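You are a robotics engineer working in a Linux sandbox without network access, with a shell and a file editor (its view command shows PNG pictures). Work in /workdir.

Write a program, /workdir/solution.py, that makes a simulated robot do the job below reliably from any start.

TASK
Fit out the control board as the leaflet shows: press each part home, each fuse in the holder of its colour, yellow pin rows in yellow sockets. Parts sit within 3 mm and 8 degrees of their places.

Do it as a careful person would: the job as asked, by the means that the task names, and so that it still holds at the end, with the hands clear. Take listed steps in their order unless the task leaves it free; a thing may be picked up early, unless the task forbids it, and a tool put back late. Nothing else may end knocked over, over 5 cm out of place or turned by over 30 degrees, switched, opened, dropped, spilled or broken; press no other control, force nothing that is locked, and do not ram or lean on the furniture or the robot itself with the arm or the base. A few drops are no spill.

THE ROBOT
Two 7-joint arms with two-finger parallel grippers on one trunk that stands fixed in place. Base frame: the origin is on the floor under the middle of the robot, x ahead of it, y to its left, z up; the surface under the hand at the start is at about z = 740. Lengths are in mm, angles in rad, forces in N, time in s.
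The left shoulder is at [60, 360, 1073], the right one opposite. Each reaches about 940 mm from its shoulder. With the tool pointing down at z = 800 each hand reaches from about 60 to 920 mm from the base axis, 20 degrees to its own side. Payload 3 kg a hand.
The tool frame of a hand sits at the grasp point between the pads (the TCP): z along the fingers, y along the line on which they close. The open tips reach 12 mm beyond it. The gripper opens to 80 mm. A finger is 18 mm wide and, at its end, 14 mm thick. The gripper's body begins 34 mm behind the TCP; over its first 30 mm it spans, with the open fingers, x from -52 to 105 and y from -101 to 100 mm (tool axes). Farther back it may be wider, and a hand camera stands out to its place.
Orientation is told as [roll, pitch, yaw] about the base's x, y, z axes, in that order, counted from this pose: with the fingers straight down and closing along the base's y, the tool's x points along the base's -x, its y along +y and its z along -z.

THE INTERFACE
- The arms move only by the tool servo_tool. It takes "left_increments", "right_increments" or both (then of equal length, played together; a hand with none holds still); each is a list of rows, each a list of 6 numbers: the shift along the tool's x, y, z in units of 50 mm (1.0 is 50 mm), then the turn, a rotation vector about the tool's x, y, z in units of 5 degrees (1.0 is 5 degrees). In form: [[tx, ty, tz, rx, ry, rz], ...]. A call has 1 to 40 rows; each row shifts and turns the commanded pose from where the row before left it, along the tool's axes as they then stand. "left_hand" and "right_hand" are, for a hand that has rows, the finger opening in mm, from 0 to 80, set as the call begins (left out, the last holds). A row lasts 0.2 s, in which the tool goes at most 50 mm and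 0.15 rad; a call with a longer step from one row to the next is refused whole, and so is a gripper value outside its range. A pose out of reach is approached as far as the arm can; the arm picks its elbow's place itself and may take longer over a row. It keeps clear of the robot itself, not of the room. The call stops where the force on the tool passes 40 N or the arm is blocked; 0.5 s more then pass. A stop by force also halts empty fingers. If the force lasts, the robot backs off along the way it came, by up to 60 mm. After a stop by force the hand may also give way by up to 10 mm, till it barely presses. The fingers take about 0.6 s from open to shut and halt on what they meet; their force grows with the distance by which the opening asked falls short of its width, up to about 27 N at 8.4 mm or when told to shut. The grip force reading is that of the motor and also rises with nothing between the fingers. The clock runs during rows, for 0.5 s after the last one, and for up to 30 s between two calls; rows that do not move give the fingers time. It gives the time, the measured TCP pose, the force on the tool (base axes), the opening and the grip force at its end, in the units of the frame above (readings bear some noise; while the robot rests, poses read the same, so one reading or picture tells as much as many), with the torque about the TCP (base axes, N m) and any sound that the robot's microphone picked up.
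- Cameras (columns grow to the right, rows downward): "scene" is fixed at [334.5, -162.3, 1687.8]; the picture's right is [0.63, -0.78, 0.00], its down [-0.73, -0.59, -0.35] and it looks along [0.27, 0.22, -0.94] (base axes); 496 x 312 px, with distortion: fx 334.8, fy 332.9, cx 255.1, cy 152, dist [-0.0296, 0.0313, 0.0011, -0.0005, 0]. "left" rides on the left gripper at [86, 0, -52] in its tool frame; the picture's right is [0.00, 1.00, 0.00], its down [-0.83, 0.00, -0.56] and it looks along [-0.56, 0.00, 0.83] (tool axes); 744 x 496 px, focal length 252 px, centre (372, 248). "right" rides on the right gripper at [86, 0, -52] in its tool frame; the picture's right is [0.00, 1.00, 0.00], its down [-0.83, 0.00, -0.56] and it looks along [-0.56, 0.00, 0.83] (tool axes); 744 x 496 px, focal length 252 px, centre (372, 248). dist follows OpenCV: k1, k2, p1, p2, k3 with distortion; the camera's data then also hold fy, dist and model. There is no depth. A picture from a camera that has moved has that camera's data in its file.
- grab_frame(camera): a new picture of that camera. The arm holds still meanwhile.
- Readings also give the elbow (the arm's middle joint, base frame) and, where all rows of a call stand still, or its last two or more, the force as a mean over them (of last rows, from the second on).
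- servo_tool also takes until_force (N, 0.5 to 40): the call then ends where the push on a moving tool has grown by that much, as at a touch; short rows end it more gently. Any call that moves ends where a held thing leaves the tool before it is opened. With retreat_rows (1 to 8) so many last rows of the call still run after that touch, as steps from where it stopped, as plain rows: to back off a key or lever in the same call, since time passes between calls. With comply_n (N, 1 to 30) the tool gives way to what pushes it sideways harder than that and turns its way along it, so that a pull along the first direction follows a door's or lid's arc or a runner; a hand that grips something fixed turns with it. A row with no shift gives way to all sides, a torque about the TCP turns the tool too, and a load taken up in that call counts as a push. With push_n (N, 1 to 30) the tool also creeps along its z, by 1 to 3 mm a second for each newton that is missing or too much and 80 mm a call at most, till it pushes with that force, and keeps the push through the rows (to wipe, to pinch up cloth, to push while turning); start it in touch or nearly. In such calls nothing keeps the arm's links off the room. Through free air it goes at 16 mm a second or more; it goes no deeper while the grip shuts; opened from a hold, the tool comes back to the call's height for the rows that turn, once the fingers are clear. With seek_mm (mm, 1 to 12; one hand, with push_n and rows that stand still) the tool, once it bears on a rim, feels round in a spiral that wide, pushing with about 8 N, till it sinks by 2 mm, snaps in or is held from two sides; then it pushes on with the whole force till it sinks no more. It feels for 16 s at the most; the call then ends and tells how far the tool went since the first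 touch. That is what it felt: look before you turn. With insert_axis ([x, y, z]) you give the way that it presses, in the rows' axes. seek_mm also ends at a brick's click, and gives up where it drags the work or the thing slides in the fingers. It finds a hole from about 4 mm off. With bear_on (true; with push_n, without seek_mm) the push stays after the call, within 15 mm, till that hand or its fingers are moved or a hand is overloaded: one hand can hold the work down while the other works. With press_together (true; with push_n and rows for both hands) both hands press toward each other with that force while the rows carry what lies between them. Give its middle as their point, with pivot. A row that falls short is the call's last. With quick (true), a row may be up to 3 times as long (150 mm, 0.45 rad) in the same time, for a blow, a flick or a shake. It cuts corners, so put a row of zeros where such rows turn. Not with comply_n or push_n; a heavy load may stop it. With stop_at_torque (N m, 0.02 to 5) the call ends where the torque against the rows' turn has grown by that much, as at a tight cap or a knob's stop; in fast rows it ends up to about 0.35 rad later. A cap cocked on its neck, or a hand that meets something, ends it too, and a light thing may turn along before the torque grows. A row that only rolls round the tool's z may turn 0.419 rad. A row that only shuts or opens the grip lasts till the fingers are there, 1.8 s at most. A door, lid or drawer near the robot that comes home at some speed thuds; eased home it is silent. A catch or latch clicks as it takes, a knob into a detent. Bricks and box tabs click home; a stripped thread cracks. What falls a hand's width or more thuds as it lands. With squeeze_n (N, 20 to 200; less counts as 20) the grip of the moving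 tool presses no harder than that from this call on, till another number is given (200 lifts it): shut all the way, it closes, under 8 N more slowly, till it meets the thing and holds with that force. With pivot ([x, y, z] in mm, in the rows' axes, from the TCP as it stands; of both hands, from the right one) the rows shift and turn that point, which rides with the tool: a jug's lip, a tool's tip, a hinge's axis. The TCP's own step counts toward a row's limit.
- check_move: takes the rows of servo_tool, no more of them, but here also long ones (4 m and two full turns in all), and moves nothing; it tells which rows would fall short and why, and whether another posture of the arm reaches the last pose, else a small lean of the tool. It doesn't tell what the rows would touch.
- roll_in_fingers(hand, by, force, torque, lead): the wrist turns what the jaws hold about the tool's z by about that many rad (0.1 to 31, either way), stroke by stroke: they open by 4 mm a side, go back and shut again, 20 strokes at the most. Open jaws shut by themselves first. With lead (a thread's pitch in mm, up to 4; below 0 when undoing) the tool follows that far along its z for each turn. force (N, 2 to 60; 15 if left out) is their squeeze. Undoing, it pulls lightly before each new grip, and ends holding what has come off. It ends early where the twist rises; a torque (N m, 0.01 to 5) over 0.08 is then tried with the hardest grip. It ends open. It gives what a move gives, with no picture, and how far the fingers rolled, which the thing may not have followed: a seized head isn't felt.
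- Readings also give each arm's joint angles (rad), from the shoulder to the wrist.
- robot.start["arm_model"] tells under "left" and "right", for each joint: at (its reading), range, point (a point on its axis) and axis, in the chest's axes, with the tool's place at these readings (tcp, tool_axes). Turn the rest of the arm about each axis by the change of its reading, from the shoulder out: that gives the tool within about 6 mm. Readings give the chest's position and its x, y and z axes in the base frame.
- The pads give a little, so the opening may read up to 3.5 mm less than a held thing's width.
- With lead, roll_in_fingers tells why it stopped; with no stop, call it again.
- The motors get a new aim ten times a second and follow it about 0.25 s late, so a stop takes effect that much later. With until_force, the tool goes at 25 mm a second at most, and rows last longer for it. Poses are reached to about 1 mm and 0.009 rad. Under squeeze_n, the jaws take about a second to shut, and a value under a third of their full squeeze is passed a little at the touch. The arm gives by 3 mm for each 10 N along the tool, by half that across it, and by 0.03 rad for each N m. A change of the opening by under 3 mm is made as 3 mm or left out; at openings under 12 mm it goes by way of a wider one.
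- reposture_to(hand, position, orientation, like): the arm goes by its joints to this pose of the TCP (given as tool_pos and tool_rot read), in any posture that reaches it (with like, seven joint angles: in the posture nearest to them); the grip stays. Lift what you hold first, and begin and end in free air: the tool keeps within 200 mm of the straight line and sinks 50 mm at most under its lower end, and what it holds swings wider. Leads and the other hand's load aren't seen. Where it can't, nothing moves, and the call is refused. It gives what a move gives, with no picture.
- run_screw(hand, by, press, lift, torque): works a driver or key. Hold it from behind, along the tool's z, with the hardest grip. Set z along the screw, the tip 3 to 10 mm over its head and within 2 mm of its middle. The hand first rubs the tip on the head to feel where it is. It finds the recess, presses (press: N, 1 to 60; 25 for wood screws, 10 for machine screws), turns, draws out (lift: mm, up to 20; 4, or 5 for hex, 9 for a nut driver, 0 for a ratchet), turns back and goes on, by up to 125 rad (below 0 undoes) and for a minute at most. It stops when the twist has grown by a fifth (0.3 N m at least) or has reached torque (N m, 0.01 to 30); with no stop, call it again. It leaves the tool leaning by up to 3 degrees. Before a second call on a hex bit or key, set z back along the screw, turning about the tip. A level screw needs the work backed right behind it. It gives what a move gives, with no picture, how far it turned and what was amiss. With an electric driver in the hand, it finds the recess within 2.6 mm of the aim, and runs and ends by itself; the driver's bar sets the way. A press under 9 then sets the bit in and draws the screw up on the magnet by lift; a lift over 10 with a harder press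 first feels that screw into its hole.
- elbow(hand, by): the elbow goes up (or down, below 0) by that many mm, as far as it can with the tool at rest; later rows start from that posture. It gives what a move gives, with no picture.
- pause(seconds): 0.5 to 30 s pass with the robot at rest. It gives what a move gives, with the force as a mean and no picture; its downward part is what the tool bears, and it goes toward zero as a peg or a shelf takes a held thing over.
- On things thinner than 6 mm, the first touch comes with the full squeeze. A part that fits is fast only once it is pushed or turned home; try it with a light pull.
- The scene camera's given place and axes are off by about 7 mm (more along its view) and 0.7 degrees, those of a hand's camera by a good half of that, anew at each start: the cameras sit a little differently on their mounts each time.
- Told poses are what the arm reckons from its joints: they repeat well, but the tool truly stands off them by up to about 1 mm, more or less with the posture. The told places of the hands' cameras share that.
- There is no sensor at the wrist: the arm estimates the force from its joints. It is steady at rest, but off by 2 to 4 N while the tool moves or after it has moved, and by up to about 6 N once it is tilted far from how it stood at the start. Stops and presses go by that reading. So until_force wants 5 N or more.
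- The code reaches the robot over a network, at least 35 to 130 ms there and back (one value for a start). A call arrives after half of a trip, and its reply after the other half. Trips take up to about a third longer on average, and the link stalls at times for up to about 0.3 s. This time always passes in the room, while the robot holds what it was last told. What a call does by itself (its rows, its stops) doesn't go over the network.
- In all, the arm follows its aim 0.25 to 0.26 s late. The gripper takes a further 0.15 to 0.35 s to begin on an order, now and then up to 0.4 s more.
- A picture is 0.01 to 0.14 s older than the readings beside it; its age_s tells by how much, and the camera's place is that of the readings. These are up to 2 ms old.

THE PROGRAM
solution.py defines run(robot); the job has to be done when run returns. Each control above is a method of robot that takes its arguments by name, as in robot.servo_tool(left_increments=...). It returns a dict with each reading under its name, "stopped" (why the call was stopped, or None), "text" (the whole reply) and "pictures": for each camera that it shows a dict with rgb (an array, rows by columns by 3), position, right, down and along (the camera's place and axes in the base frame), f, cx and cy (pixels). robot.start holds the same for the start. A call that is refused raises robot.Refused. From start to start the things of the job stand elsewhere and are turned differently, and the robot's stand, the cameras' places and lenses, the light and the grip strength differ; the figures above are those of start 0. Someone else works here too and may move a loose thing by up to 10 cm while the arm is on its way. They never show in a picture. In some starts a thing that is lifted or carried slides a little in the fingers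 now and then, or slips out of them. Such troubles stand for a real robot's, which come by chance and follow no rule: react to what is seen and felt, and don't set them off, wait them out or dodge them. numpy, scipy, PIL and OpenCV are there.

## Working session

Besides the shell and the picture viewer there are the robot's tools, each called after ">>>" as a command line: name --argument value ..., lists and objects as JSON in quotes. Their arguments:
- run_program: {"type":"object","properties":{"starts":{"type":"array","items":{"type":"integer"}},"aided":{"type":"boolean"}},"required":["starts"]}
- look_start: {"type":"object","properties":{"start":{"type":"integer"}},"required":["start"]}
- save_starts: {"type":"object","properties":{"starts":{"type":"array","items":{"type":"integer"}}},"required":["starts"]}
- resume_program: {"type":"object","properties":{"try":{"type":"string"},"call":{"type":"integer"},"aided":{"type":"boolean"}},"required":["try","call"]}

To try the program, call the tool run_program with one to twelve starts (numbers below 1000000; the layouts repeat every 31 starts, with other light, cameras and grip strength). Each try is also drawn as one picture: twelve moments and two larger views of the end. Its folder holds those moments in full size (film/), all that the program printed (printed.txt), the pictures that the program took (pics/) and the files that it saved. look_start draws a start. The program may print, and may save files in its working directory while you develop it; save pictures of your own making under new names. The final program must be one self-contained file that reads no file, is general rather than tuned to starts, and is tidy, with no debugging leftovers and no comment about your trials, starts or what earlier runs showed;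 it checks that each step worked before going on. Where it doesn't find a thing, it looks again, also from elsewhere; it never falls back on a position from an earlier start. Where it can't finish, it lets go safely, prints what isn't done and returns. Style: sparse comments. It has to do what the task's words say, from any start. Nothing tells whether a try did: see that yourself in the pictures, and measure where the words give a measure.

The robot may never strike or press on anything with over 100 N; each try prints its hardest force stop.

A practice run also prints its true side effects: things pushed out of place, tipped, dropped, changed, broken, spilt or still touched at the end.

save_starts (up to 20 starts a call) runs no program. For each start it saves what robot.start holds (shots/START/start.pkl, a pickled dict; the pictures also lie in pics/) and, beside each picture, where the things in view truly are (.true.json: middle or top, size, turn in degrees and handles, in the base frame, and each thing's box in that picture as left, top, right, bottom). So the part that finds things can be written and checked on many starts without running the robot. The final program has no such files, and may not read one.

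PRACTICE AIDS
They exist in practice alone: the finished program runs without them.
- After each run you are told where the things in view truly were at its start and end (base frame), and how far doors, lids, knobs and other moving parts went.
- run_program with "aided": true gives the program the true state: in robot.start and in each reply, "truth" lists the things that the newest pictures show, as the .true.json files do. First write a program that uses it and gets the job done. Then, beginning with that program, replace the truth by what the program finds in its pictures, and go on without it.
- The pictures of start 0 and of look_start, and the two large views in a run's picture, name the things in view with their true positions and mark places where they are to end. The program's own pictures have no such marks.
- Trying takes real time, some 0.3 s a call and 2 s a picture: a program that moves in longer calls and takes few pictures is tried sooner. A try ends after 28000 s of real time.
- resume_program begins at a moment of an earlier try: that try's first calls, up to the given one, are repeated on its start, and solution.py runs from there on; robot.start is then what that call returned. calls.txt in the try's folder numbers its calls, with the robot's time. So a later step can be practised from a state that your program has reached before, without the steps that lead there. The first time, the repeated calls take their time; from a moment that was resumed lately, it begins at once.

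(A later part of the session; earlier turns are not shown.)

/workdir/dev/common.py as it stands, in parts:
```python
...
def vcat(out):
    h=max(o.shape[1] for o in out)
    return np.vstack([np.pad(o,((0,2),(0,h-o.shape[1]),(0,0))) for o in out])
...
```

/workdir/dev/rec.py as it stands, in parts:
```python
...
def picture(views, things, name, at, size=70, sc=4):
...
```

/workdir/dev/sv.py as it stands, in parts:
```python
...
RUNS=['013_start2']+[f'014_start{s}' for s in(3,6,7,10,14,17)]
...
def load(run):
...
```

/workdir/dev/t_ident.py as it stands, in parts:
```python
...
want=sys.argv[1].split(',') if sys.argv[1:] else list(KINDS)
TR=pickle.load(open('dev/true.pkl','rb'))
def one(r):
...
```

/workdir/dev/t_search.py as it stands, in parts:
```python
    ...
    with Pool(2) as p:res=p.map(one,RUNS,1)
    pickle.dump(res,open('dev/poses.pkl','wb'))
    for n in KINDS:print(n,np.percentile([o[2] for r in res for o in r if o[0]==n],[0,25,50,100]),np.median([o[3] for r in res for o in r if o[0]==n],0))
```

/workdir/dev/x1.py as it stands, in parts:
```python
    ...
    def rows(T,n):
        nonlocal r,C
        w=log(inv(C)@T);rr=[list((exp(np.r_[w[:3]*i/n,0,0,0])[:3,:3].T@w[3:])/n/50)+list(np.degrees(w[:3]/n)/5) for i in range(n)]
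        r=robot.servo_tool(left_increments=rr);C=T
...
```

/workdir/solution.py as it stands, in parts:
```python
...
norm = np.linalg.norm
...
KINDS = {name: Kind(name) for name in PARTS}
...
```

```bash
cd /workdir; cat src/55_calibrate.py src/60_bench.py src/62_grasps.py
```

```text
# ---------------------------------------------------------------- the board and the cameras

def board_patches(view, board, marks, step=1):
    patches = []
    for shape, lead in marks:
        pose = board @ lead
        if view.sees(apply(pose, shape.centre)):
            near = [(s, board @ p) for s, p in marks if p is not lead and norm(p[:3, 3] - lead[:3, 3]) < 42]
            patches.append(Patch(view, shape, apply(pose, shape.verts), 6 * step, step, 4 if step == 1 else 2,
                                 near + view.things, strict=0.05 if step == 1 else 0.5, lead=lead))
    return [patch for patch in patches if not patch.empty]


def finger_patches(view, tool, width, step=1, things=()):
    corners = list(product((0, 19), (-11, 12), (-9, 9)))
    pair = fingers(width)
    return [Patch(view, shape, apply(tool @ lead, corners), 5 * step, step, 4 if step == 1 else 2,
                  [(shape, tool @ pair[1 - k][1]), *things][width > 20:], strict=0.05 if step == 1 else 0.5, lead=lead)
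            for k, (shape, lead) in enumerate(pair)]


def whitener(information, degrees, mm):
    """Weights for the error of a pose measured in pictures, which is never below the given floor."""
    spread = 9 * inv(information + stiffness(30, 100)) + inv(stiffness(degrees, mm))
    return np.linalg.cholesky(inv(spread)).T


def chroma(image):
    red, green, blue = np.moveaxis(image / (image.sum(-1, keepdims=True) + 40), -1, 0)
    return np.dstack([red - green, (red + green) / 2 - blue]).astype(np.float32)


def find_board(views, around, reach, cell):
    """Matches a coloured plan of the board, at any turn, with views laid flat; gives a pose and its score."""
    plan = np.full((126, 176, 3), 40, np.float32)
    plan[8:118, 8:168] = (35, 115, 60)
    for _, prisms, at in SEATS:
        for outline, low, high, paint in prisms:
            if high > low:
                cv2.fillConvexPoly(plan, np.round(np.add(outline, at[:2]) + (87.5, 62.5)).astype(np.int32), PAINT[paint])
    plan = blurred(chroma(cv2.resize(plan, (176 // cell, 126 // cell), interpolation=cv2.INTER_AREA)), 1)
    steps, best = np.arange(-reach - 90, reach + 90, cell), (-1, None)
    maps = [chroma(blurred(view.image, 1)) for view in views]
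    for yaw in range(0, 360, 4):
        plane = shift(*around[:2], TABLE - TABLE_TOP + 3) @ turn(z=yaw)
        score = 0
        for view, colours in zip(views, maps):
            flat = np.nan_to_num(view.sample(lattice(plane, steps, steps), colours))
            flat[::2, ::2] += 0.02
            score = score + cv2.dilate(cv2.matchTemplate(flat, plan, cv2.TM_CCOEFF_NORMED), np.ones((len(views),) * 2))
        _, top, _, (u, v) = cv2.minMaxLoc(score / len(views))
        if top > best[0]:
            best = top, plane @ shift(steps[u] + 88 - cell / 2, steps[v] + 63 - cell / 2, -3)
    return best[::-1]


def fit_board(view, board, marks=MARKS, steps=(3, 2, 1), doubt=(2, 6)):
    """The board's pose as one view shows it, what is known of it, and how well the marks show (0 to 1)."""
    prior = board, stiffness(*doubt)
    for step in steps:
        patches = board_patches(view, board, marks, step)
        if len(patches) < 4:
            return board, np.zeros((6, 6)), 0.0
        board, _, information = fit(patches, board, prior)
    return board, information, float(np.median([patch.gain(board) for patch in patches]))


def sight_fingers(hand, views, starts):
    """Where the fingers stand in the tool's frame, by views that show them at some openings."""
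    def patches(tool, step):
        return [patch for view in views for patch in finger_patches(view, tool, view.width, step)]

    for view in views:
        view.pose, view.blur = hand.mount, hand.blur
    prior = np.eye(4), stiffness(0.001, 6)
    tried = [fit(patches(start, 3), start, prior, rounds=5)[0] for start in starts]
    tool = max(tried, key=lambda tool: sum(patch.gain(tool) for patch in patches(tool, 2)))
    for step in (2, 1):
        tool = fit(patches(tool, step), tool, prior)[0]
    return placed(np.eye(4), tool[:3, 3])


def hand_eye(hand, sightings, board):
    """The camera's mount and the level board that agree with sightings: tool pose, board in the camera, weights."""
    def misfit(x):
        mount, pose = exp(x[:6]) @ hand.mount, board @ exp(x[6:])
        errors = [weights @ log(inv(tool @ mount @ seen) @ pose) for tool, seen, weights in sightings]
        return np.r_[np.ravel(errors), x[:3] / 0.008, x[3:6] / 1.5, pose[2, :2] / 0.0007]

    x = least_squares(misfit, np.zeros(12), loss="soft_l1").x
    return exp(x[:6]) @ hand.mount, board @ exp(x[6:])


def misfit_at(view, board, blur):
    view.blur = blur
    return sum(patch.compare(board, False)[0] for patch in board_patches(view, board, MARKS))


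# ---------------------------------------------------------------- getting to know the bench

FLOORS = Boxes.spanning((-900, 900, -420, 700, -200, TABLE_TOP), (-270, 270, -110, 110, -200, KIT_TOP),
                        (-88, 88, -63, 63, -200, 0))
FIXTURES = Boxes.joined(
    [FLOORS, Boxes.spanning(*((x * 78, x * 97, y * 49, y * 73, KIT_TOP, 1.5) for x in (-1, 1) for y in (-1, 1)))]
    + [Boxes.around(shape).at(lead) for shape, lead in NESTS + MARKS[:len(SEATS)]])
UNCHARTED = Boxes.spanning(*((side * 410, side * 700, -200, 200, TABLE_TOP, TABLE_TOP + 110) for side in (-1, 1)))


def leaflet_boxes(foot, half=215):
    """The room of a leaflet that leans back from a foot line along x."""
    return Boxes.spanning((-half, half, 0, 120, -20, 330)).at(foot @ turn(x=-LEAFLET_LEAN))


LEAFLET_LEAN = 35


def white_balance(view, board):
    """The gains that make the table in front of the kit board grey."""
    table = view.sample(lattice(board @ shift(z=TABLE_TOP), np.arange(-330, 330, 5), np.arange(-260, -140, 5))) + 1
    tint = np.nanmedian((table / table.mean(2, keepdims=True)).reshape(-1, 3), 0)
    return 1 / np.clip(np.nan_to_num(tint, nan=1), 0.8, 1.25)


class Bench(Cell):
    """Finds the board, sets the cameras right and learns what stands around."""

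    def __init__(self, robot):
        super().__init__(robot)
        self.robot, self.board, self.seated = robot, None, {}
        self.foot, self.clutter = None, None

    def set_board(self, board, doubt=0.0):
        self.board = board
        leaflet = leaflet_boxes(board @ shift(0, 130, TABLE_TOP), 330) if self.foot is None else leaflet_boxes(self.foot)
        clutter = [UNCHARTED.at(board)] if self.clutter is None else self.clutter
        seated = [part.kind.boxes.at(self.seat(k)) for k, part in self.seated.items()]
        self.fixed = Boxes.joined([FIXTURES.at(board).grown(doubt), leaflet] + clutter + seated)

    def seat(self, k):
        return self.board @ MARKS[k][1]

    def things(self, without=None):
        known = [(shape, self.board @ lead) for shape, lead in NESTS + MARKS + [(TRAY, np.eye(4))]]
        known += [(part.kind.shape, self.seat(k)) for k, part in self.seated.items()]
        return known + [(part.kind.shape, part.pose) for part in self.loose if part is not without]

    def glance(self, hand, point, distance, yaw, lean):
        """Looks at a point from about there; None if the hand cannot get near such a pose."""
        changes = np.array(list(product((0, 15, 35, 70), (0, -25, 25, -55, 55), (0, -10, 12, 26, 40))))
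        poses = [hand.facing(point, distance + d, yaw + y, lean + tip) for d, y, tip in changes]
        if self.choose(hand, poses, abs(changes) @ (0.04, 0.04, 0.06)) is not None:
            return hand.look()

    def locate_board(self, views):
        for attempt, hand in enumerate(self.hands * 3):
            board, score = find_board(views, (640, 0), 280, 3)
            if score > 0.35:
                return self.set_board(board, 15)
            self.park(hand.other)
            view = self.glance(hand, (620, hand.side * 60 * attempt, TABLE), 380, 0, 25)
            views = [view] if view else views
        raise Trouble("the board is not to be seen")

    def calibrate(self, hand):
        """Sets a hand's camera by its fingers and by the board; gives the board's pose as this arm finds it."""
        hand.grip(46)
        views = [self.glance(hand, apply(self.board, (-150 * hand.side, -250, TABLE_TOP)), 210, 0, 5) or hand.look()]
        hand.grip(14)
        views.append(hand.look())
        hand.gain = white_balance(views[0], self.board)
        starts = [shift(a / 2, b, a * 0.87) for a, b in product((-5, 0, 5), (-4, 0, 4))]
        hand.mount = inv(sight_fingers(hand, views, starts)) @ hand.mount
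        hand.grip(0)
        sightings, board, side = [], self.board, hand.side
        for distance, yaw, lean in ((190, 0, 10), (150, -55 * side, 28), (140, 0, 34), (145, 0, 5), (150, 60, 26),
                                    (150, 110, 22), (170, 30, 18), (170, -30, 18), (210, 0, 25)):
            view = self.glance(hand, board[:3, 3], distance, yaw, lean) if len(sightings) < 6 else None
            if view is None:
                continue
            seen, information, gain = fit_board(view, board) if sightings else (board, None, 0)
            if gain < 0.08:
                seen, information, gain = fit_board(view, find_board([view], board[:3, 3], 50, 2)[0])
            if gain > 0.08:
                if len(sightings) == 1:
                    hand.blur = min((0.35, 0.5, 0.7, 0.9, 1.2, 1.5), key=lambda blur: misfit_at(view, seen, blur))
                sightings.append((view.tool, inv(view.pose) @ seen, whitener(information, 0.1, 0.3)))
                board = seen if len(sightings) == 1 else board
                self.set_board(board, 3)
        if len(sightings) < 3:
            raise Trouble(f"the {hand.name} camera does not make out the board")
        hand.mount, board = hand_eye(hand, sightings, board)
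        hand.tip = sight_fingers(hand, views, [np.eye(4), shift(y=-1.5), shift(y=1.5)])
        hand.mount = inv(hand.tip) @ hand.mount
        return board

    def prepare(self):
        self.locate_board([hand.look(self.robot.start["pictures"][hand.name]) for hand in self.hands])
        boards = []
        for hand in self.hands:
            self.park(hand.other)
            boards.append(self.calibrate(hand))
        self.set_board(level(between(*boards, 0.5)))
        for hand, board in zip(self.hands, boards):
            hand.base = shift(*(self.board - board)[:3, 3])
            hand.aim = hand.pose

    def sweep(self, hand):
        """Views of the half of the bench on this hand's side."""
        self.park(hand.other)
        hand.grip(0)
        spots = (40, -90, -20, 8), (160, -90, 20, 8), (280, -80, -10, 8), (280, 100, 25, 22), (170, 110, -25, 22), (
            50, 120, 20, 22)
        views = [self.glance(hand, apply(self.board, (-x * hand.side, y, KIT_TOP)), 185, -yaw * hand.side, lean)
                 for x, y, yaw, lean in spots]
        return [view for view in views if view]


# ---------------------------------------------------------------- ways to hold a part

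class Grasps:
    """Tool poses in a part's frame, each with the width held, the fingers' play on opening, and a cost."""

    def __init__(self, pose, width, cost, play=2.0):
        self.pose, self.width = pose, width
        self.cost, self.play = cost + 0 * width, play + 0 * width

    def __getitem__(self, index):
        return Grasps(self.pose[index], self.width[index], self.cost[index], self.play[index])

    def __len__(self):
        return len(self.width)

    def __add__(self, other):
        return Grasps(*(np.concatenate([getattr(self, key), getattr(other, key)]) for key in ("pose", "width", "cost", "play")))

    def dearer(self, cost):
        """The same grasps at an added cost, without those that it rules out."""
        return Grasps(self.pose, self.width, self.cost + cost, self.play)[np.isfinite(self.cost + cost)]

    def moved(self, before, after=np.eye(4)):
        return Grasps(before @ self.pose @ after, self.width, self.cost, self.play)

    def fingers(self, play=None):
        return finger_boxes(self.width, self.width + 2 * (self.play if play is None else play), swept=True).at(self.pose)

    def bearings(self):
        """Numbers the different orientations; gives the cheapest grasp of each and every grasp's number."""
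        order = np.argsort(self.cost)
        keys = np.round(self.pose[order, :3, :3].reshape(-1, 9) * 50 + 0.123).astype(int)
        _, first, number = np.unique(keys, axis=0, return_index=True, return_inverse=True)
        return order[first], number.ravel()[np.argsort(order)]


def face_grasps(shape, axis, cell=0.6):
    """The grasps that close on a part's body along its x (0) or y (1), from all round that axis."""
    u, z = (grid.ravel() for grid in np.meshgrid(np.arange(-21 + cell / 2, 21, cell), np.arange(-12 + cell / 2, 24, cell)))
    low, high = shape.low[:, :, None], shape.high[:, :, None]
    inside = (low[:, 1 - axis] < u) & (u < high[:, 1 - axis]) & (low[:, 2] < z) & (z < high[:, 2])
    far, near = np.where(inside, high[:, axis], -99).max(0), np.where(inside, low[:, axis], 99).min(0)
    points = np.c_[u * axis, u * (1 - axis), z][far > near]
    far, near = far[far > near], near[far > near]
    side, depth = (grid.reshape(-1, 1) for grid in np.meshgrid(np.arange(-14, 15, 2), np.arange(-22, 9, 1.0)))
    found = None
    for angle in range(0, 360, 15):
        tool = shift(*shape.centre) @ turn(z=90 * (1 - axis)) @ turn(y=angle)
        across, _, along = apply(inv(tool), points).T
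        across, along = abs(across - side), along - depth
        lane = (across < PAD_HALF + 1) & (along < PAD_TIP + 1)
        outer, inner = np.where(lane, far, -99).max(1, keepdims=True), np.where(lane, near, 99).min(1, keepdims=True)
        touch = (across < PAD_HALF - 0.5) & (along > PAD_ROOT) & (along < PAD_TIP - 0.5)
        touch = (touch & (far > outer - 0.7) & (near < inner + 0.7) & (points[:, 2] > 0)).astype(float)
        count = touch.sum(1) + 1e-6
        middle = touch @ points / count[:, None]
        spread = np.sqrt(np.maximum(touch @ (points ** 2).sum(1) / count - (middle ** 2).sum(1), 1e-6))
        lopsided = abs(middle[:, 1 - axis])
        cost = 6 / spread + 25 / (count * cell ** 2) + 0.12 * lopsided + 0.002 * (side ** 2)[:, 0]
        poses = np.tile(tool, (len(side), 1, 1))
        poses[:, :3, 3] += side * tool[:3, 0] + depth * tool[:3, 2] + (outer + inner) / 2 * np.eye(3)[axis]
        some = Grasps(poses, (outer - inner)[:, 0], cost)[cost < 8]
        found = found + some if found else some
    return found


def with_room(grasps, obstacles):
    """Those of some grasps, given in the base frame, that leave the hand room; the fingers get the play that suits."""
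    grasps = grasps[grasps.pose[:, 2, 2] < -0.6]
    gap = grasps.fingers(1.5).gap(obstacles, 3)
    grasps = grasps.dearer(np.where(gap > 0.6, 0.8 / np.maximum(gap, 0.6), np.inf))
    plays, raised = np.array([1.5, 2.5, 3.5, 5.0]), grasps.moved(shift(z=3))
    slack = np.array([np.minimum(raised.fingers(play).gap(obstacles, 5) * 1.3 + 0.3, play) for play in plays])
    grasps.play = plays[slack.argmax(0)]
    grasps = grasps.dearer(3 / np.maximum(slack.max(0), 0.1) + 2.5 * (1 + grasps.pose[:, 2, 2]))
    grasps += grasps.moved(np.eye(4), turn(z=180))
    gap = np.minimum(*(PALM.at(grasps.pose @ shift(z=-back)).gap(obstacles, 20) for back in (0, STANDOFF)))
    return grasps.dearer(np.where(gap > 5, 6 / np.maximum(gap, 5), np.inf))


def couples(giving, taking, count=6):
    """The best pairs of grasps by which two hands can hold a part at once, as indices and costs."""
    i, j = np.nonzero(giving.pose[:, :3, 2] @ taking.pose[:, :3, 2].T < -0.2)
    (ones, one), (others, other) = giving.bearings(), taking.bearings()
    sort = one[i] * len(others) + other[j]
    sorts, index = np.unique(sort, return_inverse=True)
    a, b = giving[ones[sorts // len(others)]], taking[others[sorts % len(others)]]
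    roomy = (PALM.at(a.pose).gap(PALM.at(b.pose), 8) > 2)[index]
    i, j, sort = i[roomy], j[roomy], sort[roomy]
    cost, found = giving.cost[i] + taking.cost[j], {}
    order = np.argsort(cost)[:12000]
    for batch in np.array_split(order, len(order) // 1000 + 1) if len(order) else ():
        if len(found) >= count and sorted(pair[0] for pair in found.values())[count - 1] < cost[batch[0]] + 1.5:
            break
        a, b = giving[i[batch]], taking[j[batch]]
        near = a.fingers(2).gap(b.fingers(3), 4)
        batch, a, b, near = batch[near > 0.7], a[near > 0.7], b[near > 0.7], near[near > 0.7]
        far = np.minimum(PALM.at(a.pose).gap(PALM.at(b.pose) + b.fingers(3), 15), PALM.at(b.pose).gap(a.fingers(2), 15))
        for k, total in zip(batch[far > 4], (cost[batch] + 5 / near + 10 / np.maximum(far, 4))[far > 4]):
            found[sort[k]] = min(found.get(sort[k], (np.inf,)), (total, i[k], j[k]))
    return sorted(found.values())[:count]
```

```bash
cd /workdir; cat src/65_parts.py src/70_finder.py; cat dev/x5.py
```

```text
# ---------------------------------------------------------------- finding the parts

KIT_LINES = Shape([block(0, y, 540, 1, TABLE_TOP, KIT_TOP, "grey") for y in (-110, 110)]
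                  + [block(x, 0, 1, 220, TABLE_TOP, KIT_TOP, "grey") for x in (-270, 270)]
                  + [block(0, -95, 64, 12, KIT_TOP, KIT_TOP, "grey")])
PLAN_X, PLAN_Y = np.arange(-440, 440, 1.5), np.arange(-330, 240, 1.5)


def floor_under(points):
    """Height of the table or the kit board under points, in the board's frame."""
    return np.where((abs(points[..., 0]) < 270) & (abs(points[..., 1]) < 110), KIT_TOP, TABLE_TOP)


HUES = {"red": (-25, 12), "green": (95, 165), "blue": (205, 243), "purple": (243, 300)}
TELLTALES = {"driver": "blue", "blue fuse": "blue", "red fuse": "red", "display": "red", "radio": "purple",
             "plug": "green", "relay": "any"}


def hues_of(image):
    hue, saturation, light = np.moveaxis(cv2.cvtColor(image, cv2.COLOR_RGB2HSV), 2, 0)
    strong = (saturation > 0.27) & (saturation * light > 12)
    return {name: strong & ((hue - low) % 360 < high - low) for name, (low, high) in HUES.items()}


def telltales(view, board, known):
    """Maps of a picture, by hue, and for anything coloured or sharp-edged; known things are left out."""
    image = blurred(view.image, 0.9)
    light = np.log(image + 25)
    edges = np.hypot(cv2.Sobel(light, -1, 1, 0), cv2.Sobel(light, -1, 0, 1)).max(2)
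    edges = np.clip(edges * 2 - 0.7, 0, 1) * ~view.covered([(KIT_LINES, board)] + known, 4)
    colour = np.clip(strangeness(image) / (8 + 0.12 * image.mean(2)) - 0.6, 0, 1)
    layers = hues_of(image)
    layers["any"] = np.maximum(cv2.morphologyEx(edges, cv2.MORPH_CLOSE, np.ones((7, 7))), colour)
    blank = np.where(view.covered(view.things, 5), np.nan, ~view.covered(known[len(NESTS):], 4))
    return {name: (layer * blank).astype(np.float32) for name, layer in layers.items()}


def evidence(views, board, known):
    """The telltale maps of many views merged into plans of the bench, and the plans' grid."""
    plan = lattice(np.eye(4), PLAN_X, PLAN_Y)
    plan[..., 2] = floor_under(plan) + 6
    points, totals, weights = apply(board, plan), dict.fromkeys([*HUES, "any"], 0), 0.1
    for view in views:
        flat = {name: view.sample(points, layer) for name, layer in telltales(view, board, known).items()}
        weight = (200 / norm(points - view.pose[:3, 3], axis=2)) ** 5 * np.isfinite(flat["any"])
        totals, weights = {name: totals[name] + np.nan_to_num(flat[name]) * weight for name in flat}, weights + weight
    return {name: (total / weights).astype(np.float32) for name, total in totals.items()}, plan


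def thickest(signs, plan, start, radius):
    """Climbs from a spot to the middle of the evidence round it; gives that and the area of evidence there."""
    for _ in range(8):
        weight = signs * (norm(plan[..., :2] - start[:2], axis=2) < radius)
        start = (np.tensordot(weight, plan, 2) + 1e-3 * start) / (weight.sum() + 1e-3)
    return start, weight.sum() * (plan[0, 1, 0] - plan[0, 0, 0]) ** 2


class Kind:
    """A sort of part, with the ways in which it can lie on a flat top."""

    def __init__(self, name):
        self.name, self.shape = name, Shape(PARTS[name])
        self.boxes = Boxes.around(self.shape)
        self.twins = [np.eye(4), turn(z=180)] if "fuse" in name else [np.eye(4)]
        low, high = self.shape.low, self.shape.high
        self.weight = np.average((low + high) / 2, 0, (high - low).prod(1))
        self.hue, self.outline = TELLTALES[name], Shape(merged(PARTS[name]))
        planes, downs = ConvexHull(self.shape.verts).equations, []
        for plane in planes:
            down = plane[:3]
            foot = self.weight - down * (down @ self.weight + plane[3])
            fresh = all(apply(twin, down) @ other < 0.995 for other in downs for twin in self.twins)
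            if fresh and (planes @ np.r_[foot, 1]).max() < 0.3:
                downs.append(down)
        self.rests = [align(down, (0, 0, -1)) for down in downs]

    @cached_property
    def grasps(self):
        return face_grasps(self.shape, 0) + face_grasps(self.shape, 1)

    def lying(self, turned, at, floor):
        pose = shift(*at) @ turned @ shift(*-self.shape.centre)
        return shift(z=floor - apply(pose, self.shape.verts)[:, 2].min()) @ pose

    def differ(self, a, b):
        centre = shift(*self.shape.centre)
        return min((apart(a @ twin @ centre, b @ centre) for twin in self.twins), key=lambda d: d[1])

    def alike(self, a, b, degrees=10):
        return norm(apply(a - b, self.shape.centre)) < degrees / 3 and any(
            ((a @ twin)[:3, :3] * b[:3, :3]).sum() > 1 + 2 * np.cos(np.radians(degrees)) for twin in self.twins)


KINDS = {name: Kind(name) for name in PARTS}


class Part:
    """A part as last seen; its pose is in the base frame, or in the tool's while it is held."""

    def __init__(self, kind, pose, gain=0.0):
        self.kind, self.pose, self.gain = kind, pose, gain

    @property
    def middle(self):
        return apply(self.pose, self.kind.shape.centre)


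def held_still(kind, pose, degrees, mm):
    """A prior on a pose, its spreads given in the base's axes about the part's middle."""
    link = carry(shift(*kind.shape.centre) @ frame(pose[:3, :3].T))
    return pose, link.T @ stiffness(degrees, mm) @ link


def part_patches(kind, views, things, points, step, border=2):
    patches = [Patch(view, kind.shape, points, border, step, 3 if step == 1 else 2, things + view.things, plain=1,
                     strict=0.3 if step == 1 else 1) for view in views]
    return [patch for patch in patches if not patch.empty]


def bare_misfit(patches):
    return max(sum(patch.compare(None, False)[0] for patch in patches), 1)


def recognise(guesses, views, things, oddness):
    """Fits guesses (kind, prior) to views of a spot, ever finer; gives the best as parts, the best first.

    oddness tells for a kind and its poses by how many mm these float or sink into the bench."""
    best = [(0, kind, prior[0], prior) for kind, prior in guesses]
    for step, count, slack, rounds, keep in ((2, 2, 0.7, 10, 5), (1, 3, 0.4, 10, 3)):
        fitted, window = [], np.concatenate([apply(pose, kind.outline.verts) for _, kind, pose, _ in best])
        for kind in dict.fromkeys(guess[1] for guess in best):
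            patches = part_patches(kind, views[:count], things, window, step, 5)
            fits = [(*fit(patches, pose, prior, slack, rounds)[:2], prior) for _, sort, pose, prior in best if sort is kind]
            bare, odd = bare_misfit(patches), oddness(kind, np.array([pose for pose, _, _ in fits]))
            odd = np.maximum(odd - 2 * slack - 0.5, 0) * 0.03
            fitted += [(1 - cost / bare - fine, kind, pose, prior) for (pose, cost, prior), fine in zip(fits, odd)]
        best = []
        for gain, kind, pose, prior in sorted(fitted, key=lambda guess: -guess[0]):
            if len(best) < keep and not any(sort is kind and kind.alike(pose, other) for _, sort, other, _ in best):
                best.append((gain, kind, pose, prior))
    return [Part(kind, pose, gain) for gain, kind, pose, _ in best]


def refine(part, views, things, prior, slack=0.4, steps=(2, 1)):
    """The part as some views show it, starting from the pose of the prior."""
    pose = prior[0]
    for step in steps:
        patches = part_patches(part.kind, views, things, apply(pose, part.kind.shape.verts), step, 4 + 4 * step)
        pose = fit(patches, pose, prior, slack)[0]
    return Part(part.kind, pose, 1 - fit(patches, pose, (pose, stiffness(0.01, 0.01)), slack, 3)[1] / bare_misfit(patches))


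def right_way_round(part, views, things):
    """The part or its half turn, whichever the views favour, and by what share of the misfit."""
    kind = part.kind
    patches = part_patches(kind, views, things, apply(part.pose, kind.shape.verts), 1, 6)
    poses = part.pose, part.pose @ turn(z=180)
    costs = [fit(patches, pose, held_still(kind, pose, 1, 0.4), 0.3, 5)[1] for pose in poses]
    return Part(kind, poses[np.argmin(costs)], part.gain), abs(costs[0] - costs[1]) / max(min(costs), 1)


def all_turns(count):
    """Orientations spread evenly."""
    k = np.arange(count) + 0.5
    near, far = np.sqrt(k / count), np.sqrt(1 - k / count)
    a, b = 2 * np.pi * k / np.sqrt(2), 2 * np.pi * k / 1.533751168755204
    turns = Rotation.from_quat(np.c_[near * np.sin(a), near * np.cos(a), far * np.sin(b), far * np.cos(b)])
    return np.array([frame(rot) for rot in turns.as_matrix()])


def grain(dx, dy):
    """Edges as two channels that do not tell light-to-dark from dark-to-light; strong ones count alike."""
    return np.stack([dx * dx - dy * dy, 2 * dx * dy], -1) / (dx * dx + dy * dy + 1)[..., None]


def flat_signs(view, kind, grid, wooden, things):
    """For a view laid flat: how well each spot suits a part's own hue, brass and greys, and its edges."""
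    image = blurred(view.image, 0.9)
    image[view.covered(things, 1)] = np.nan
    flat = view.sample(grid, image)
    seen = cv2.erode(np.isfinite(flat[..., 0]).astype(np.float32), np.ones((3, 3)))
    flat = np.nan_to_num(flat) + 1
    hues, warmth = hues_of(flat), (flat @ WARM) / (flat @ GREY + 25) / (WOOD @ WARM)
    coloured = np.any(list(hues.values()), 0)
    light = np.log(flat + 20) * 2.2
    edges = grain(cv2.Sobel(light, -1, 1, 0), cv2.Sobel(light, -1, 0, 1)).mean(2)
    own = 1.6 * hues.get(kind.hue, coloured) - 0.6
    brass = (1 - wooden) * (np.clip(warmth * 2 - 0.6, 0, 1) - 0.3) - 0.5 * coloured
    greys = wooden * (np.clip(1.6 - warmth * 2, 0, 1) - 0.6) - 0.7 * coloured
    return (np.dstack([own, brass, greys, 3 * blurred(edges, 1)]) * seen[..., None]).astype(np.float32)


def flat_models(kind, poses, eye, at, half):
    """What flat_signs would like to see of a part at each of many poses, 1 mm to the pixel."""
    shape, size = kind.outline, 2 * half + 1
    sheets = np.zeros((len(poses), size, size), np.uint8)
    rays = poses[:, None, :3, 3] + shape.verts @ poses[:, :3, :3].transpose(0, 2, 1) - eye
    corners = (eye + rays * (at[2] - eye[2]) / rays[..., 2:] - at)[..., :2] + half
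    tints, labels = np.unique(shape.tints, return_inverse=True)
    for sheet, uv, seen in zip(sheets, np.round(corners * 16).astype(np.int32), inv(poses)[:, :3] @ np.r_[eye, 1]):
        for k in shape.order(seen):
            cv2.fillConvexPoly(sheet, uv[shape.faces[k]], int(labels[k]) + 1, cv2.LINE_8, 4)
    sheets = sheets.reshape(-1, size)
    paints = COLOURS[tints // 6].astype(np.float32)
    own = np.any(list(hues_of(paints[None]).values()), 0)[0]
    brass = ~own & (paints @ WARM > 30)
    sorts = np.r_[np.zeros((1, 3)), np.c_[own, brass, ~own & ~brass]].astype(np.float32)
    shades = blurred(np.r_[np.zeros((1, 4)), np.c_[sorts[1:, 0] + 1, paints.mean(1) / 100, np.cos(tints), np.sin(tints)]].astype(np.float32)[sheets], 0.6)
    edges = grain(*(cv2.Sobel(shades, -1, *order) for order in ((1, 0), (0, 1)))).mean(2)
    return np.dstack([sorts[sheets], edges]).reshape(len(poses), -1)


def shortlist(kind, views, things, board, at, reach=14, keep=20):
    """The poses near a spot, lying flat or leaning, that correlate best with two views; each with a prior."""
    spot, half = apply(inv(board), at), int(kind.shape.radius * 1.15) + 2
    floors = np.unique(floor_under(spot + np.array(list(product((-20, 20), (-20, 20), (0,)))))) + board[2, 3]
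    at = np.r_[at[:2], floors.mean() + 8]
    flat = [kind.lying(turn(z=yaw) @ rest, at, floor) for floor in floors for rest in kind.rests for yaw in range(0, 360, 10)]
    leaning = all_turns(1000)
    leaning = [kind.lying(turned, at, min(floors[0] + 2, at[2] - 4)) for turned in leaning]
    poses, steps, score = np.array(flat + leaning), np.arange(-half - reach, half + reach + 1.0), 0
    grid = lattice(shift(*at), steps, steps)
    for view in views[:2]:
        eye = view.pose[:3, 3]
        under = apply(inv(board), eye + (grid - eye) * (board[2, 3] + KIT_TOP - eye[2]) / (at[2] - eye[2]))
        signs = flat_signs(view, kind, grid, floor_under(under) > TABLE_TOP, things + view.things)
        windows = np.lib.stride_tricks.sliding_window_view(signs, (2 * half + 1, 2 * half + 1, 5))
        match = (flat_models(kind, poses, eye, at, half) @ windows.reshape((2 * reach + 1) ** 2, -1).T)
        match = match.reshape(len(poses), 2 * reach + 1, -1)
        match[len(flat):] = 0.97 * maximum_filter(match[len(flat):], (1, 3, 3))
        score = score + match
    score, guesses = score.reshape(len(poses), -1), []
    for k in np.argsort(-score.max(1))[:300]:
        pose = shift(*np.array(divmod(score[k].argmax(), 2 * reach + 1))[::-1] - reach) @ poses[k]
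        lies, same = k < len(flat), [prior[0] for lay, prior in guesses if lay == (k < len(flat))]
        if len(same) < keep // 2 and not any(kind.alike(pose, other, 22) for other in same):
            guesses.append((lies, held_still(kind, pose, *(((0.7, 0.7, 15), (4, 4, 0.25)) if lies else (15, 4)))))
    return [(kind, prior) for _, prior in guesses]


def best_views(views, at):
    """The views that show a spot, the nearest first."""
    def shows(view):
        u, v = view.project(at).astype(int)
        return view.sees(at, 28) and not view.covered(view.things, 14)[v, u]

    return sorted(filter(shows, views), key=lambda view: norm(view.pose[:3, 3] - at))


def kit_piece(board, at):
    """The bit of the kit board near a spot."""
    x, y, _ = apply(inv(board), at)
    (x0, x1), (y0, y1) = np.clip((x - 65, x + 65), -270, 270), np.clip((y - 65, y + 65), -110, 110)
    if x0 == x1 or y0 == y1:
        return []
    return [(Shape([block((x0 + x1) / 2, (y0 + y1) / 2, x1 - x0, y1 - y0, TABLE_TOP, KIT_TOP - 0.3, "wood")]), board)]


def find_leaflet(signs):
    """The foot of the leaflet in the board's frame: the longest line in a plan of evidence that has clear table before it."""
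    best, step = (0, None), PLAN_X[1] - PLAN_X[0]
    for yaw in np.arange(-20, 20.1, 0.5):
        along = lattice(turn(z=yaw), PLAN_X, np.arange(60, 260, step))
        cells = ((along[..., :2] - (PLAN_X[0], PLAN_Y[0])) / step).astype(np.float32)
        turned = cv2.remap(signs, cells[..., 0], cells[..., 1], cv2.INTER_LINEAR)
        line = cv2.blur(turned[6:] - turned[:-6], (int(420 / step), 3), borderType=cv2.BORDER_CONSTANT)
        _, top, _, (u, v) = cv2.minMaxLoc(line)
        if top > best[0]:
            best = top, shift(*along[v + 6, u, :2], TABLE_TOP) @ turn(z=yaw) @ shift(y=2)
    return best[1] if best[0] > 0.3 else None


def find_heaps(signs):
    """Where the plan shows things much larger than a part, and the room to leave them, in the board's frame."""
    solid = cv2.morphologyEx((signs > 0.4).astype(np.uint8), cv2.MORPH_OPEN, np.ones((9, 9)))
    _, labels, stats, _ = cv2.connectedComponentsWithStats(solid)
    large, spans = np.flatnonzero(stats[:, 4] > 1800)[1:], []
    for u, v, wide, deep, _ in stats[large]:
        x0, x1 = PLAN_X[u] - 250 * (u == 0), PLAN_X[u + wide - 1] + 250 * (u + wide == len(PLAN_X))
        y0, y1 = PLAN_Y[v], PLAN_Y[v + deep - 1]
        spans += [(x0 + 10, x1 - 10, y0, y1, TABLE_TOP, TABLE_TOP + 30)]
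        spans += [(x0 + 60, x1 - 60, y0 - 20, y1 + 20, TABLE_TOP, TABLE_TOP + 140)] * int(x1 - x0 > 150)
    return cv2.dilate(np.isin(labels, large).astype(np.uint8), np.ones((17, 17))) > 0, spans


def peaks(signs, plan, least):
    """Spots where the evidence is thickest, the strongest first."""
    signs, spots = blurred(signs, 4), []
    while signs.max() > least and len(spots) < 12:
        v, u = np.unravel_index(signs.argmax(), signs.shape)
        spots.append(plan[v, u])
        cv2.circle(signs, (int(u), int(v)), 13, 0, -1)
    return spots


class Finder(Bench):
    """Finds the loose parts and how they lie."""

    def missing(self):
        """The kinds of which not all parts are accounted for."""
        known = [part.kind.name for part in self.loose + list(self.seated.values()) + [h.held for h in self.hands] if part]
        wanted = [name for name, _, _ in SEATS]
        return [kind for name, kind in KINDS.items() if known.count(name) < wanted.count(name)]

    def chart(self, views):
        """Plans of what is not yet explained; notes the leaflet and large things on the way."""
        signs, plan = evidence(views, self.board, self.things())
        foot = find_leaflet(signs["any"]) if self.foot is None else inv(self.board) @ self.foot
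        paper = np.zeros(plan.shape[:2], bool)
        if foot is not None:
            self.foot, across = self.board @ foot, apply(inv(foot), plan)
            paper = (across[..., 1] > -8) & (abs(across[..., 0]) < 215 + across[..., 1])
        heaps, spans = find_heaps(signs["any"] * ~paper)
        if self.clutter is None:
            self.clutter = [Boxes.spanning(*spans).at(self.board)] if spans else []
        self.set_board(self.board)
        return {hue: layer * ~(paper | heaps) for hue, layer in signs.items()}, plan

    def close_views(self, at):
        """Two near views of a spot, from different sides."""
        views = []
        for hand in sorted(self.hands, key=lambda hand: hand.side * (self.board[1, 3] - at[1])):
            self.clear_away(hand.other, at)
            if hand.width < 70 and not hand.held:
                hand.grip(80)
            views += filter(None, [self.glance(hand, at, 105, yaw, 26) for yaw in (-45, 45)])
            if len(views) > 1:
                break
        return views

    def oddness(self, kind, poses):
        boxes = kind.boxes.at(poses)
        return np.maximum(-boxes.gap(FLOORS.at(self.board)), boxes.gap(self.scenery()))

    def identify(self, kinds, views, at):
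        """The part of one of these kinds that some views show at a spot, if any."""
        things = self.things()
        guesses = [guess for kind in kinds for guess in shortlist(kind, views, things, self.board, at)]
        things += kit_piece(self.board, at)
        part = right_way_round(recognise(guesses, views, things, self.oddness)[0], views, things)[0]
        return part if part.gain > (0.02 if part.kind.hue == "any" else 0.08) else None

    def search(self, views):
        """Looks closely at whatever the views hint at, coloured things first, till all parts are found."""
        tried = []
        for hues, least in ((list(HUES), 0.1), (list(HUES), 0.06), (["any"], 0.25), (["any"], 0.13)):
            if not self.missing():
                break
            signs, plan = self.chart(views)
            self.unknown = [apply(self.board, spot) for spot in peaks(signs["any"], plan, 0.45)]
            spots = [(hue, apply(self.board, thickest(signs[hue], plan, spot, 17)[0]))
                     for hue in hues for spot in peaks(signs[hue], plan, least)]
            for hue, at in sorted(spots, key=lambda spot: spot[1][1] * (len(hues) > 1)):
                kinds = [kind for kind in self.missing() if hue in (kind.hue, "any")]
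                near = [part.middle for part in self.loose if hue in (part.kind.hue, "any")]
                near += [place for sort, place in tried if sort == hue]
                if kinds and all(norm((at - place)[:2]) > 12 for place in near):
                    tried.append((hue, at))
                    close = self.close_views(at)
                    views = views + close
                    part = self.identify(kinds, best_views(close, at) + best_views(views[:-len(close) or None], at), at)
                    if part:
                        self.loose.append(part)
                        self.unknown = [place for place in self.unknown if norm((place - part.middle)[:2]) > 22]
        self.unknown = []
def old(R,run,s):
    st=pickle.load(open(f'/workdir/shots/{s}/start.pkl','rb'));now=R.start;R.start=st;b=Bench(R);b.hands[0].readings.update(now)
    d=pickle.load(open(f'/workdir/runs/{run}/state.pkl','rb'));b.set_board(d['board'])
    for h,k in zip(b.hands,d['hands']):h.__dict__.update(k);h.aim=h.pose
    b.leaflet=leaflet_boxes(b.board@shift(0,175,TABLE_TOP),330);b.set_board(b.board);return b
def reachable(b,h,g):
    first,number=g.bearings();return g.dearer(b.postures(h,g.pose[first],b.scenery())[1][number])
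def refit(b,P,views,pose,prior,slack=.3,extra=()):
    for step in(2,1):
        ps=[Patch(v,P.kind.shape,apply(pose,P.kind.shape.verts),8,step,3,b.things(P)+v.things+list(extra),plain=1,strict=.2) for v in views]
        pose,c,info=fit(ps,pose,prior,slack)
    return pose,[round(float(p.gain(pose)),2) for p in ps if not p.empty]
def inhand(b,h,v):
    P=h.held;pose=v.tool@P.pose;link=carry(shift(*P.kind.shape.centre)@frame(P.pose[:3,:3].T))
    pose,g=refit(b,P,[v],pose,(pose,link.T@stiffness((3,8,3),(2,.6,2))@link),0)
    new=inv(v.tool)@pose;print('  in hand',dg(log(new@inv(P.pose))),g);P.pose=new
def run(robot):
    R=Recorder(robot);b=old(R,'015_start17',17)
    for name,c,k,h in(('driver',(728,242,751),0,b.hands[0]),('display',(805,-89,761),8,b.hands[1])):
        c=np.array(c,float);kind=KINDS[name];b.park(h.other);h.grip(80)
        V=[v for v in(b.glance(h,c,105,y,26) for y in(-45,45)) if v]
        P=recognise(resting_guesses([kind],c,b.board[2,3]+floor_under(apply(inv(b.board),c))),V,b.things(),c)[0];b.loose.append(P);print(name,P.middle,dg(log(P.pose))[:3],P.gain)
        pk=reachable(b,h,with_room(kind.grasps.moved(P.pose),b.scenery(P))).moved(inv(P.pose));en=reachable(b,h,with_room(kind.grasps.moved(b.seat(k)),b.scenery(P))).moved(inv(b.seat(k)))
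        key=lambda g:[p.round(2).tobytes() for p in g.pose+1e-4];e=dict(zip(key(en),range(len(en))))
        _,i,j=min((pk.cost[i]+en.cost[e[q]],i,e[q]) for i,q in enumerate(key(pk)) if q in e);g=pk.pose[i];print('grasp',g[:3,3],g[:3,2],pk.width[i],pk.play[i],en.play[j])
        h.grip(pk.width[i]+2*pk.play[i]);b.travel(h,P.pose@g@shift(z=-STANDOFF));v=h.look()
        pose,gn=refit(b,P,[v],P.pose,held_still(kind,P.pose,(.5,.5,3),(2,2,.3)),0);print('  hover',dg(log(pose@shift(*kind.shape.centre))-log(P.pose@shift(*kind.shape.centre)))[3:],gn);P.pose=pose
        T=P.pose@g;h.slide(T@shift(z=-14));print(h.slide(T,until_force=8),dg(log(inv(T)@h.pose)));h.grip(0);print('  width',h.width,h.force,R.last[h.name+'_grasp_force'])
        b.loose.remove(P);P.pose=inv(h.pose)@P.pose;h.held=P;h.slide(shift(z=40)@T);v=h.look();inhand(b,h,v);picture([v],[(kind.shape,v.tool@P.pose)],f'held{k}',v.tool[:3,3],60)
        b.travel(h,b.seat(k)@shift(z=32)@inv(P.pose));h.slide(b.seat(k)@shift(z=12)@inv(P.pose));v=h.look();inhand(b,h,v)
        v.things.append((kind.shape,v.tool@P.pose));B,_,gn=fit_board(v,b.board,steps=(2,1),doubt=((.1,.1,.5),(2,2,.3)));print('  board',dg(log(inv(b.seat(k))@B@MARKS[k][1])),gn)
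        S=B@MARKS[k][1];picture([v],[(kind.shape,v.tool@P.pose),(MARKS[k][0],S)],f'over{k}',S[:3,3],60)
        h.slide(S@shift(z=7.5)@inv(P.pose));say=lambda t:print(' ',t,dg(log(inv(S)@h.pose@P.pose)),h.force,h.width,R.last.get('stopped'),[l for l in R.last['text'].split('\n') if 'sound' in l or 'click' in l])
        say('above');print('calls',R.n);checkpoint(b,f'ck{R.n}')
        h.slide(S@inv(P.pose),until_force=6);say('touch')
        ax=(h.pose[:3,:3].T@(0,0,-1)).tolist()
        h.play([np.zeros(6)]*3,push_n=25,seek_mm=2.5,insert_axis=ax);say('seek');print(R.last['text'][:500])
        v=h.look();h.aim=h.pose
        h.grip(en.width[j]+2*en.play[j]);h.held=None;say('open');h.slide(h.pose@shift(z=-35));v2=h.look()
        pose,gn=refit(b,P,[v2],S,held_still(kind,S,3,(.5,.5,2)),0);print('  seated',dg(log(inv(S)@pose)),gn,[(t['centre'],t['yaw'],t['tilt']) for t in R.truth if NAME.get(t['name'])==name and norm(t['centre']-S[:3,3])<25],apply(S,kind.shape.centre))
        picture([v,v2],[(kind.shape,S)],f'end{k}',S[:3,3],60);b.seated[k]=P;b.set_board(b.board)
```

```bash
cd /workdir; export OMP_NUM_THREADS=1; python3 - <<'E'
t=open('dev/t_ident.py').read().split('\n')
t=["exec(open('/workdir/dev/t_search.py').read().split('def one')[0])"]+t[2:]
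open('dev/t_ident.py','w').write('\n'.join(t))
E
time python3 dev/t_ident.py radio,display,relay,up
```

```text
start6 relay [551. -62. 762.] 90 #14 [ 4. 90.] 3.4s 0.32[  9   0 179] 0.31[ 6  0 90] 0.28[ 6  0 90]
start14 radio [778. 201. 747.] 0 #0 [1. 4.] 3.0s 0.60[1 7 1] 0.09[ 3 15 87] -0.00[ 3  1 91]
radio [0.21 0.48 0.6  0.7 ] [1.2  0.65 0.28 2.85]
relay [0.22 0.27 0.32 0.72] [0.57 0.1  0.76 3.28]
display [0.42 0.55 0.64 0.88] [0.95 0.47 0.82 4.24]
real	0m50.933s
user	1m22.679s
sys	0m7.661s
```

```bash
cd /workdir; export OMP_NUM_THREADS=1; time python3 dev/t_ident.py
```

```text
start6 relay [551. -62. 762.] 90 #14 [ 4. 90.] 3.5s 0.32[  9   0 179] 0.31[ 6  0 90] 0.28[ 6  0 90]
start14 radio [778. 201. 747.] 0 #0 [1. 4.] 3.2s 0.60[1 7 1] 0.09[ 3 15 87] -0.00[ 3  1 91]
driver [0.21 0.46 0.54 0.75] [0.73 0.42 0.   2.94]
radio [0.21 0.48 0.6  0.7 ] [1.2  0.65 0.28 2.93]
red fuse [0.7  0.79 0.8  0.89] [0.86 2.21 0.76 1.55]
display [0.42 0.55 0.64 0.88] [0.95 0.47 0.82 4.22]
plug [0.69 0.78 0.83 0.89] [0.86 1.57 0.43 2.02]
relay [0.22 0.27 0.32 0.72] [0.57 0.1  0.76 3.34]
blue fuse [0.48 0.68 0.72 0.83] [0.81 2.47 0.24 1.78]
real	2m14.549s
user	3m40.508s
sys	0m14.339s
```

```bash
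cd /workdir; export OMP_NUM_THREADS=1; cat > dev/t_show3.py <<'E'
exec(open('/workdir/dev/t_search.py').read().split('def one')[0])
res=pickle.load(open('dev/poses.pkl','rb'));TR=pickle.load(open('dev/true.pkl','rb'));rows=[]
for r in ['014_start6','014_start3','014_start17']:
    b,vs,cl=load(r);i=RUNS.index(r)
    o=[x for x in res[i] if x[0]=='relay'][0];c=np.array(o[4]['centre'],float);V=[v for v in cl if norm(np.array(v.t['centre'])-c)<5][:2]
    picture(V,[],'v/t0',c,50,3);picture(V,[(KINDS['relay'].shape,o[1])],'v/t1',c,50,3);rows.append(np.hstack([cv2.imread('v/t0.png'),cv2.imread('v/t1.png')]))
cv2.imwrite('v/a.png',vcat(rows))
E
python3 dev/t_show3.py; time timeout 550 python3 dev/t_search.py
```

```text
013_start2 looks 12 missing [] 47s
   relay [725.0, -274.0, 748.0] tilt 90 gain 0.17 err [293.85  60.38 149.82] [-18.12 292.02  27.37]
014_start3 looks 18 missing [] 79s
014_start6 looks 12 missing [] 40s
   relay [551.0, -62.0, 762.0] tilt 90 gain 0.25 err [473.19  27.02   2.29] [  52.06 -470.31    3.13]
014_start7 looks 12 missing [] 44s
   plug [575.0, -35.0, 751.0] tilt 180 gain 0.72 err [2.52 1.83 0.51] [ 0.05 -0.46 -2.48]
   relay [762.0, -238.0, 751.0] tilt 90 gain 0.03 err [305.74   0.84 156.36] [ -7.9  304.93  20.89]
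014_start10 looks 12 missing [] 45s
   relay [490.0, -27.0, 748.0] tilt 90 gain 0.37 err [369.95  43.77  88.98] [ 113.84 -351.71   14.27]
014_start14 looks 14 missing [] 54s
   radio [778.0, 201.0, 747.0] tilt 0 gain 0.58 err [0.97 6.74 3.11] [ 0.14  0.96 -0.  ]
   relay [561.0, -49.0, 762.0] tilt 90 gain 0.29 err [333.97  19.04   0.  ] [  32.87 -332.35   -1.7 ]
014_start17 looks 18 missing [] 70s
   radio [859.0, -200.0, 747.0] tilt 180 gain 0.57 err [1.36 6.61 0.85] [-0.71  0.78 -0.86]
   display [805.0, -89.0, 761.0] tilt 0 gain 0.61 err [2.5  0.65 0.6 ] [ 1.65  0.78 -1.71]
   relay [617.0, -264.0, 762.0] tilt 90 gain 0.02 err [231.59   5.45  96.41] [ 91.66 212.55   7.23]
driver [0.21 0.46 0.54 0.72] [0.78 0.45 0.  ]
radio [0.2  0.49 0.58 0.65] [1.32 0.79 0.28]
red fuse [0.7  0.79 0.81 0.9 ] [1.02 1.64 0.72]
blue fuse [0.48 0.63 0.73 0.81] [0.9  1.24 0.21]
relay [0.02 0.1  0.25 0.37] [305.74  19.04  88.98]
display [0.42 0.58 0.62 0.91] [1.21 0.52 0.62]
plug [0.67 0.78 0.83 0.89] [0.85 1.45 0.29]
real	3m21.309s
user	5m56.079s
sys	0m17.643s
```

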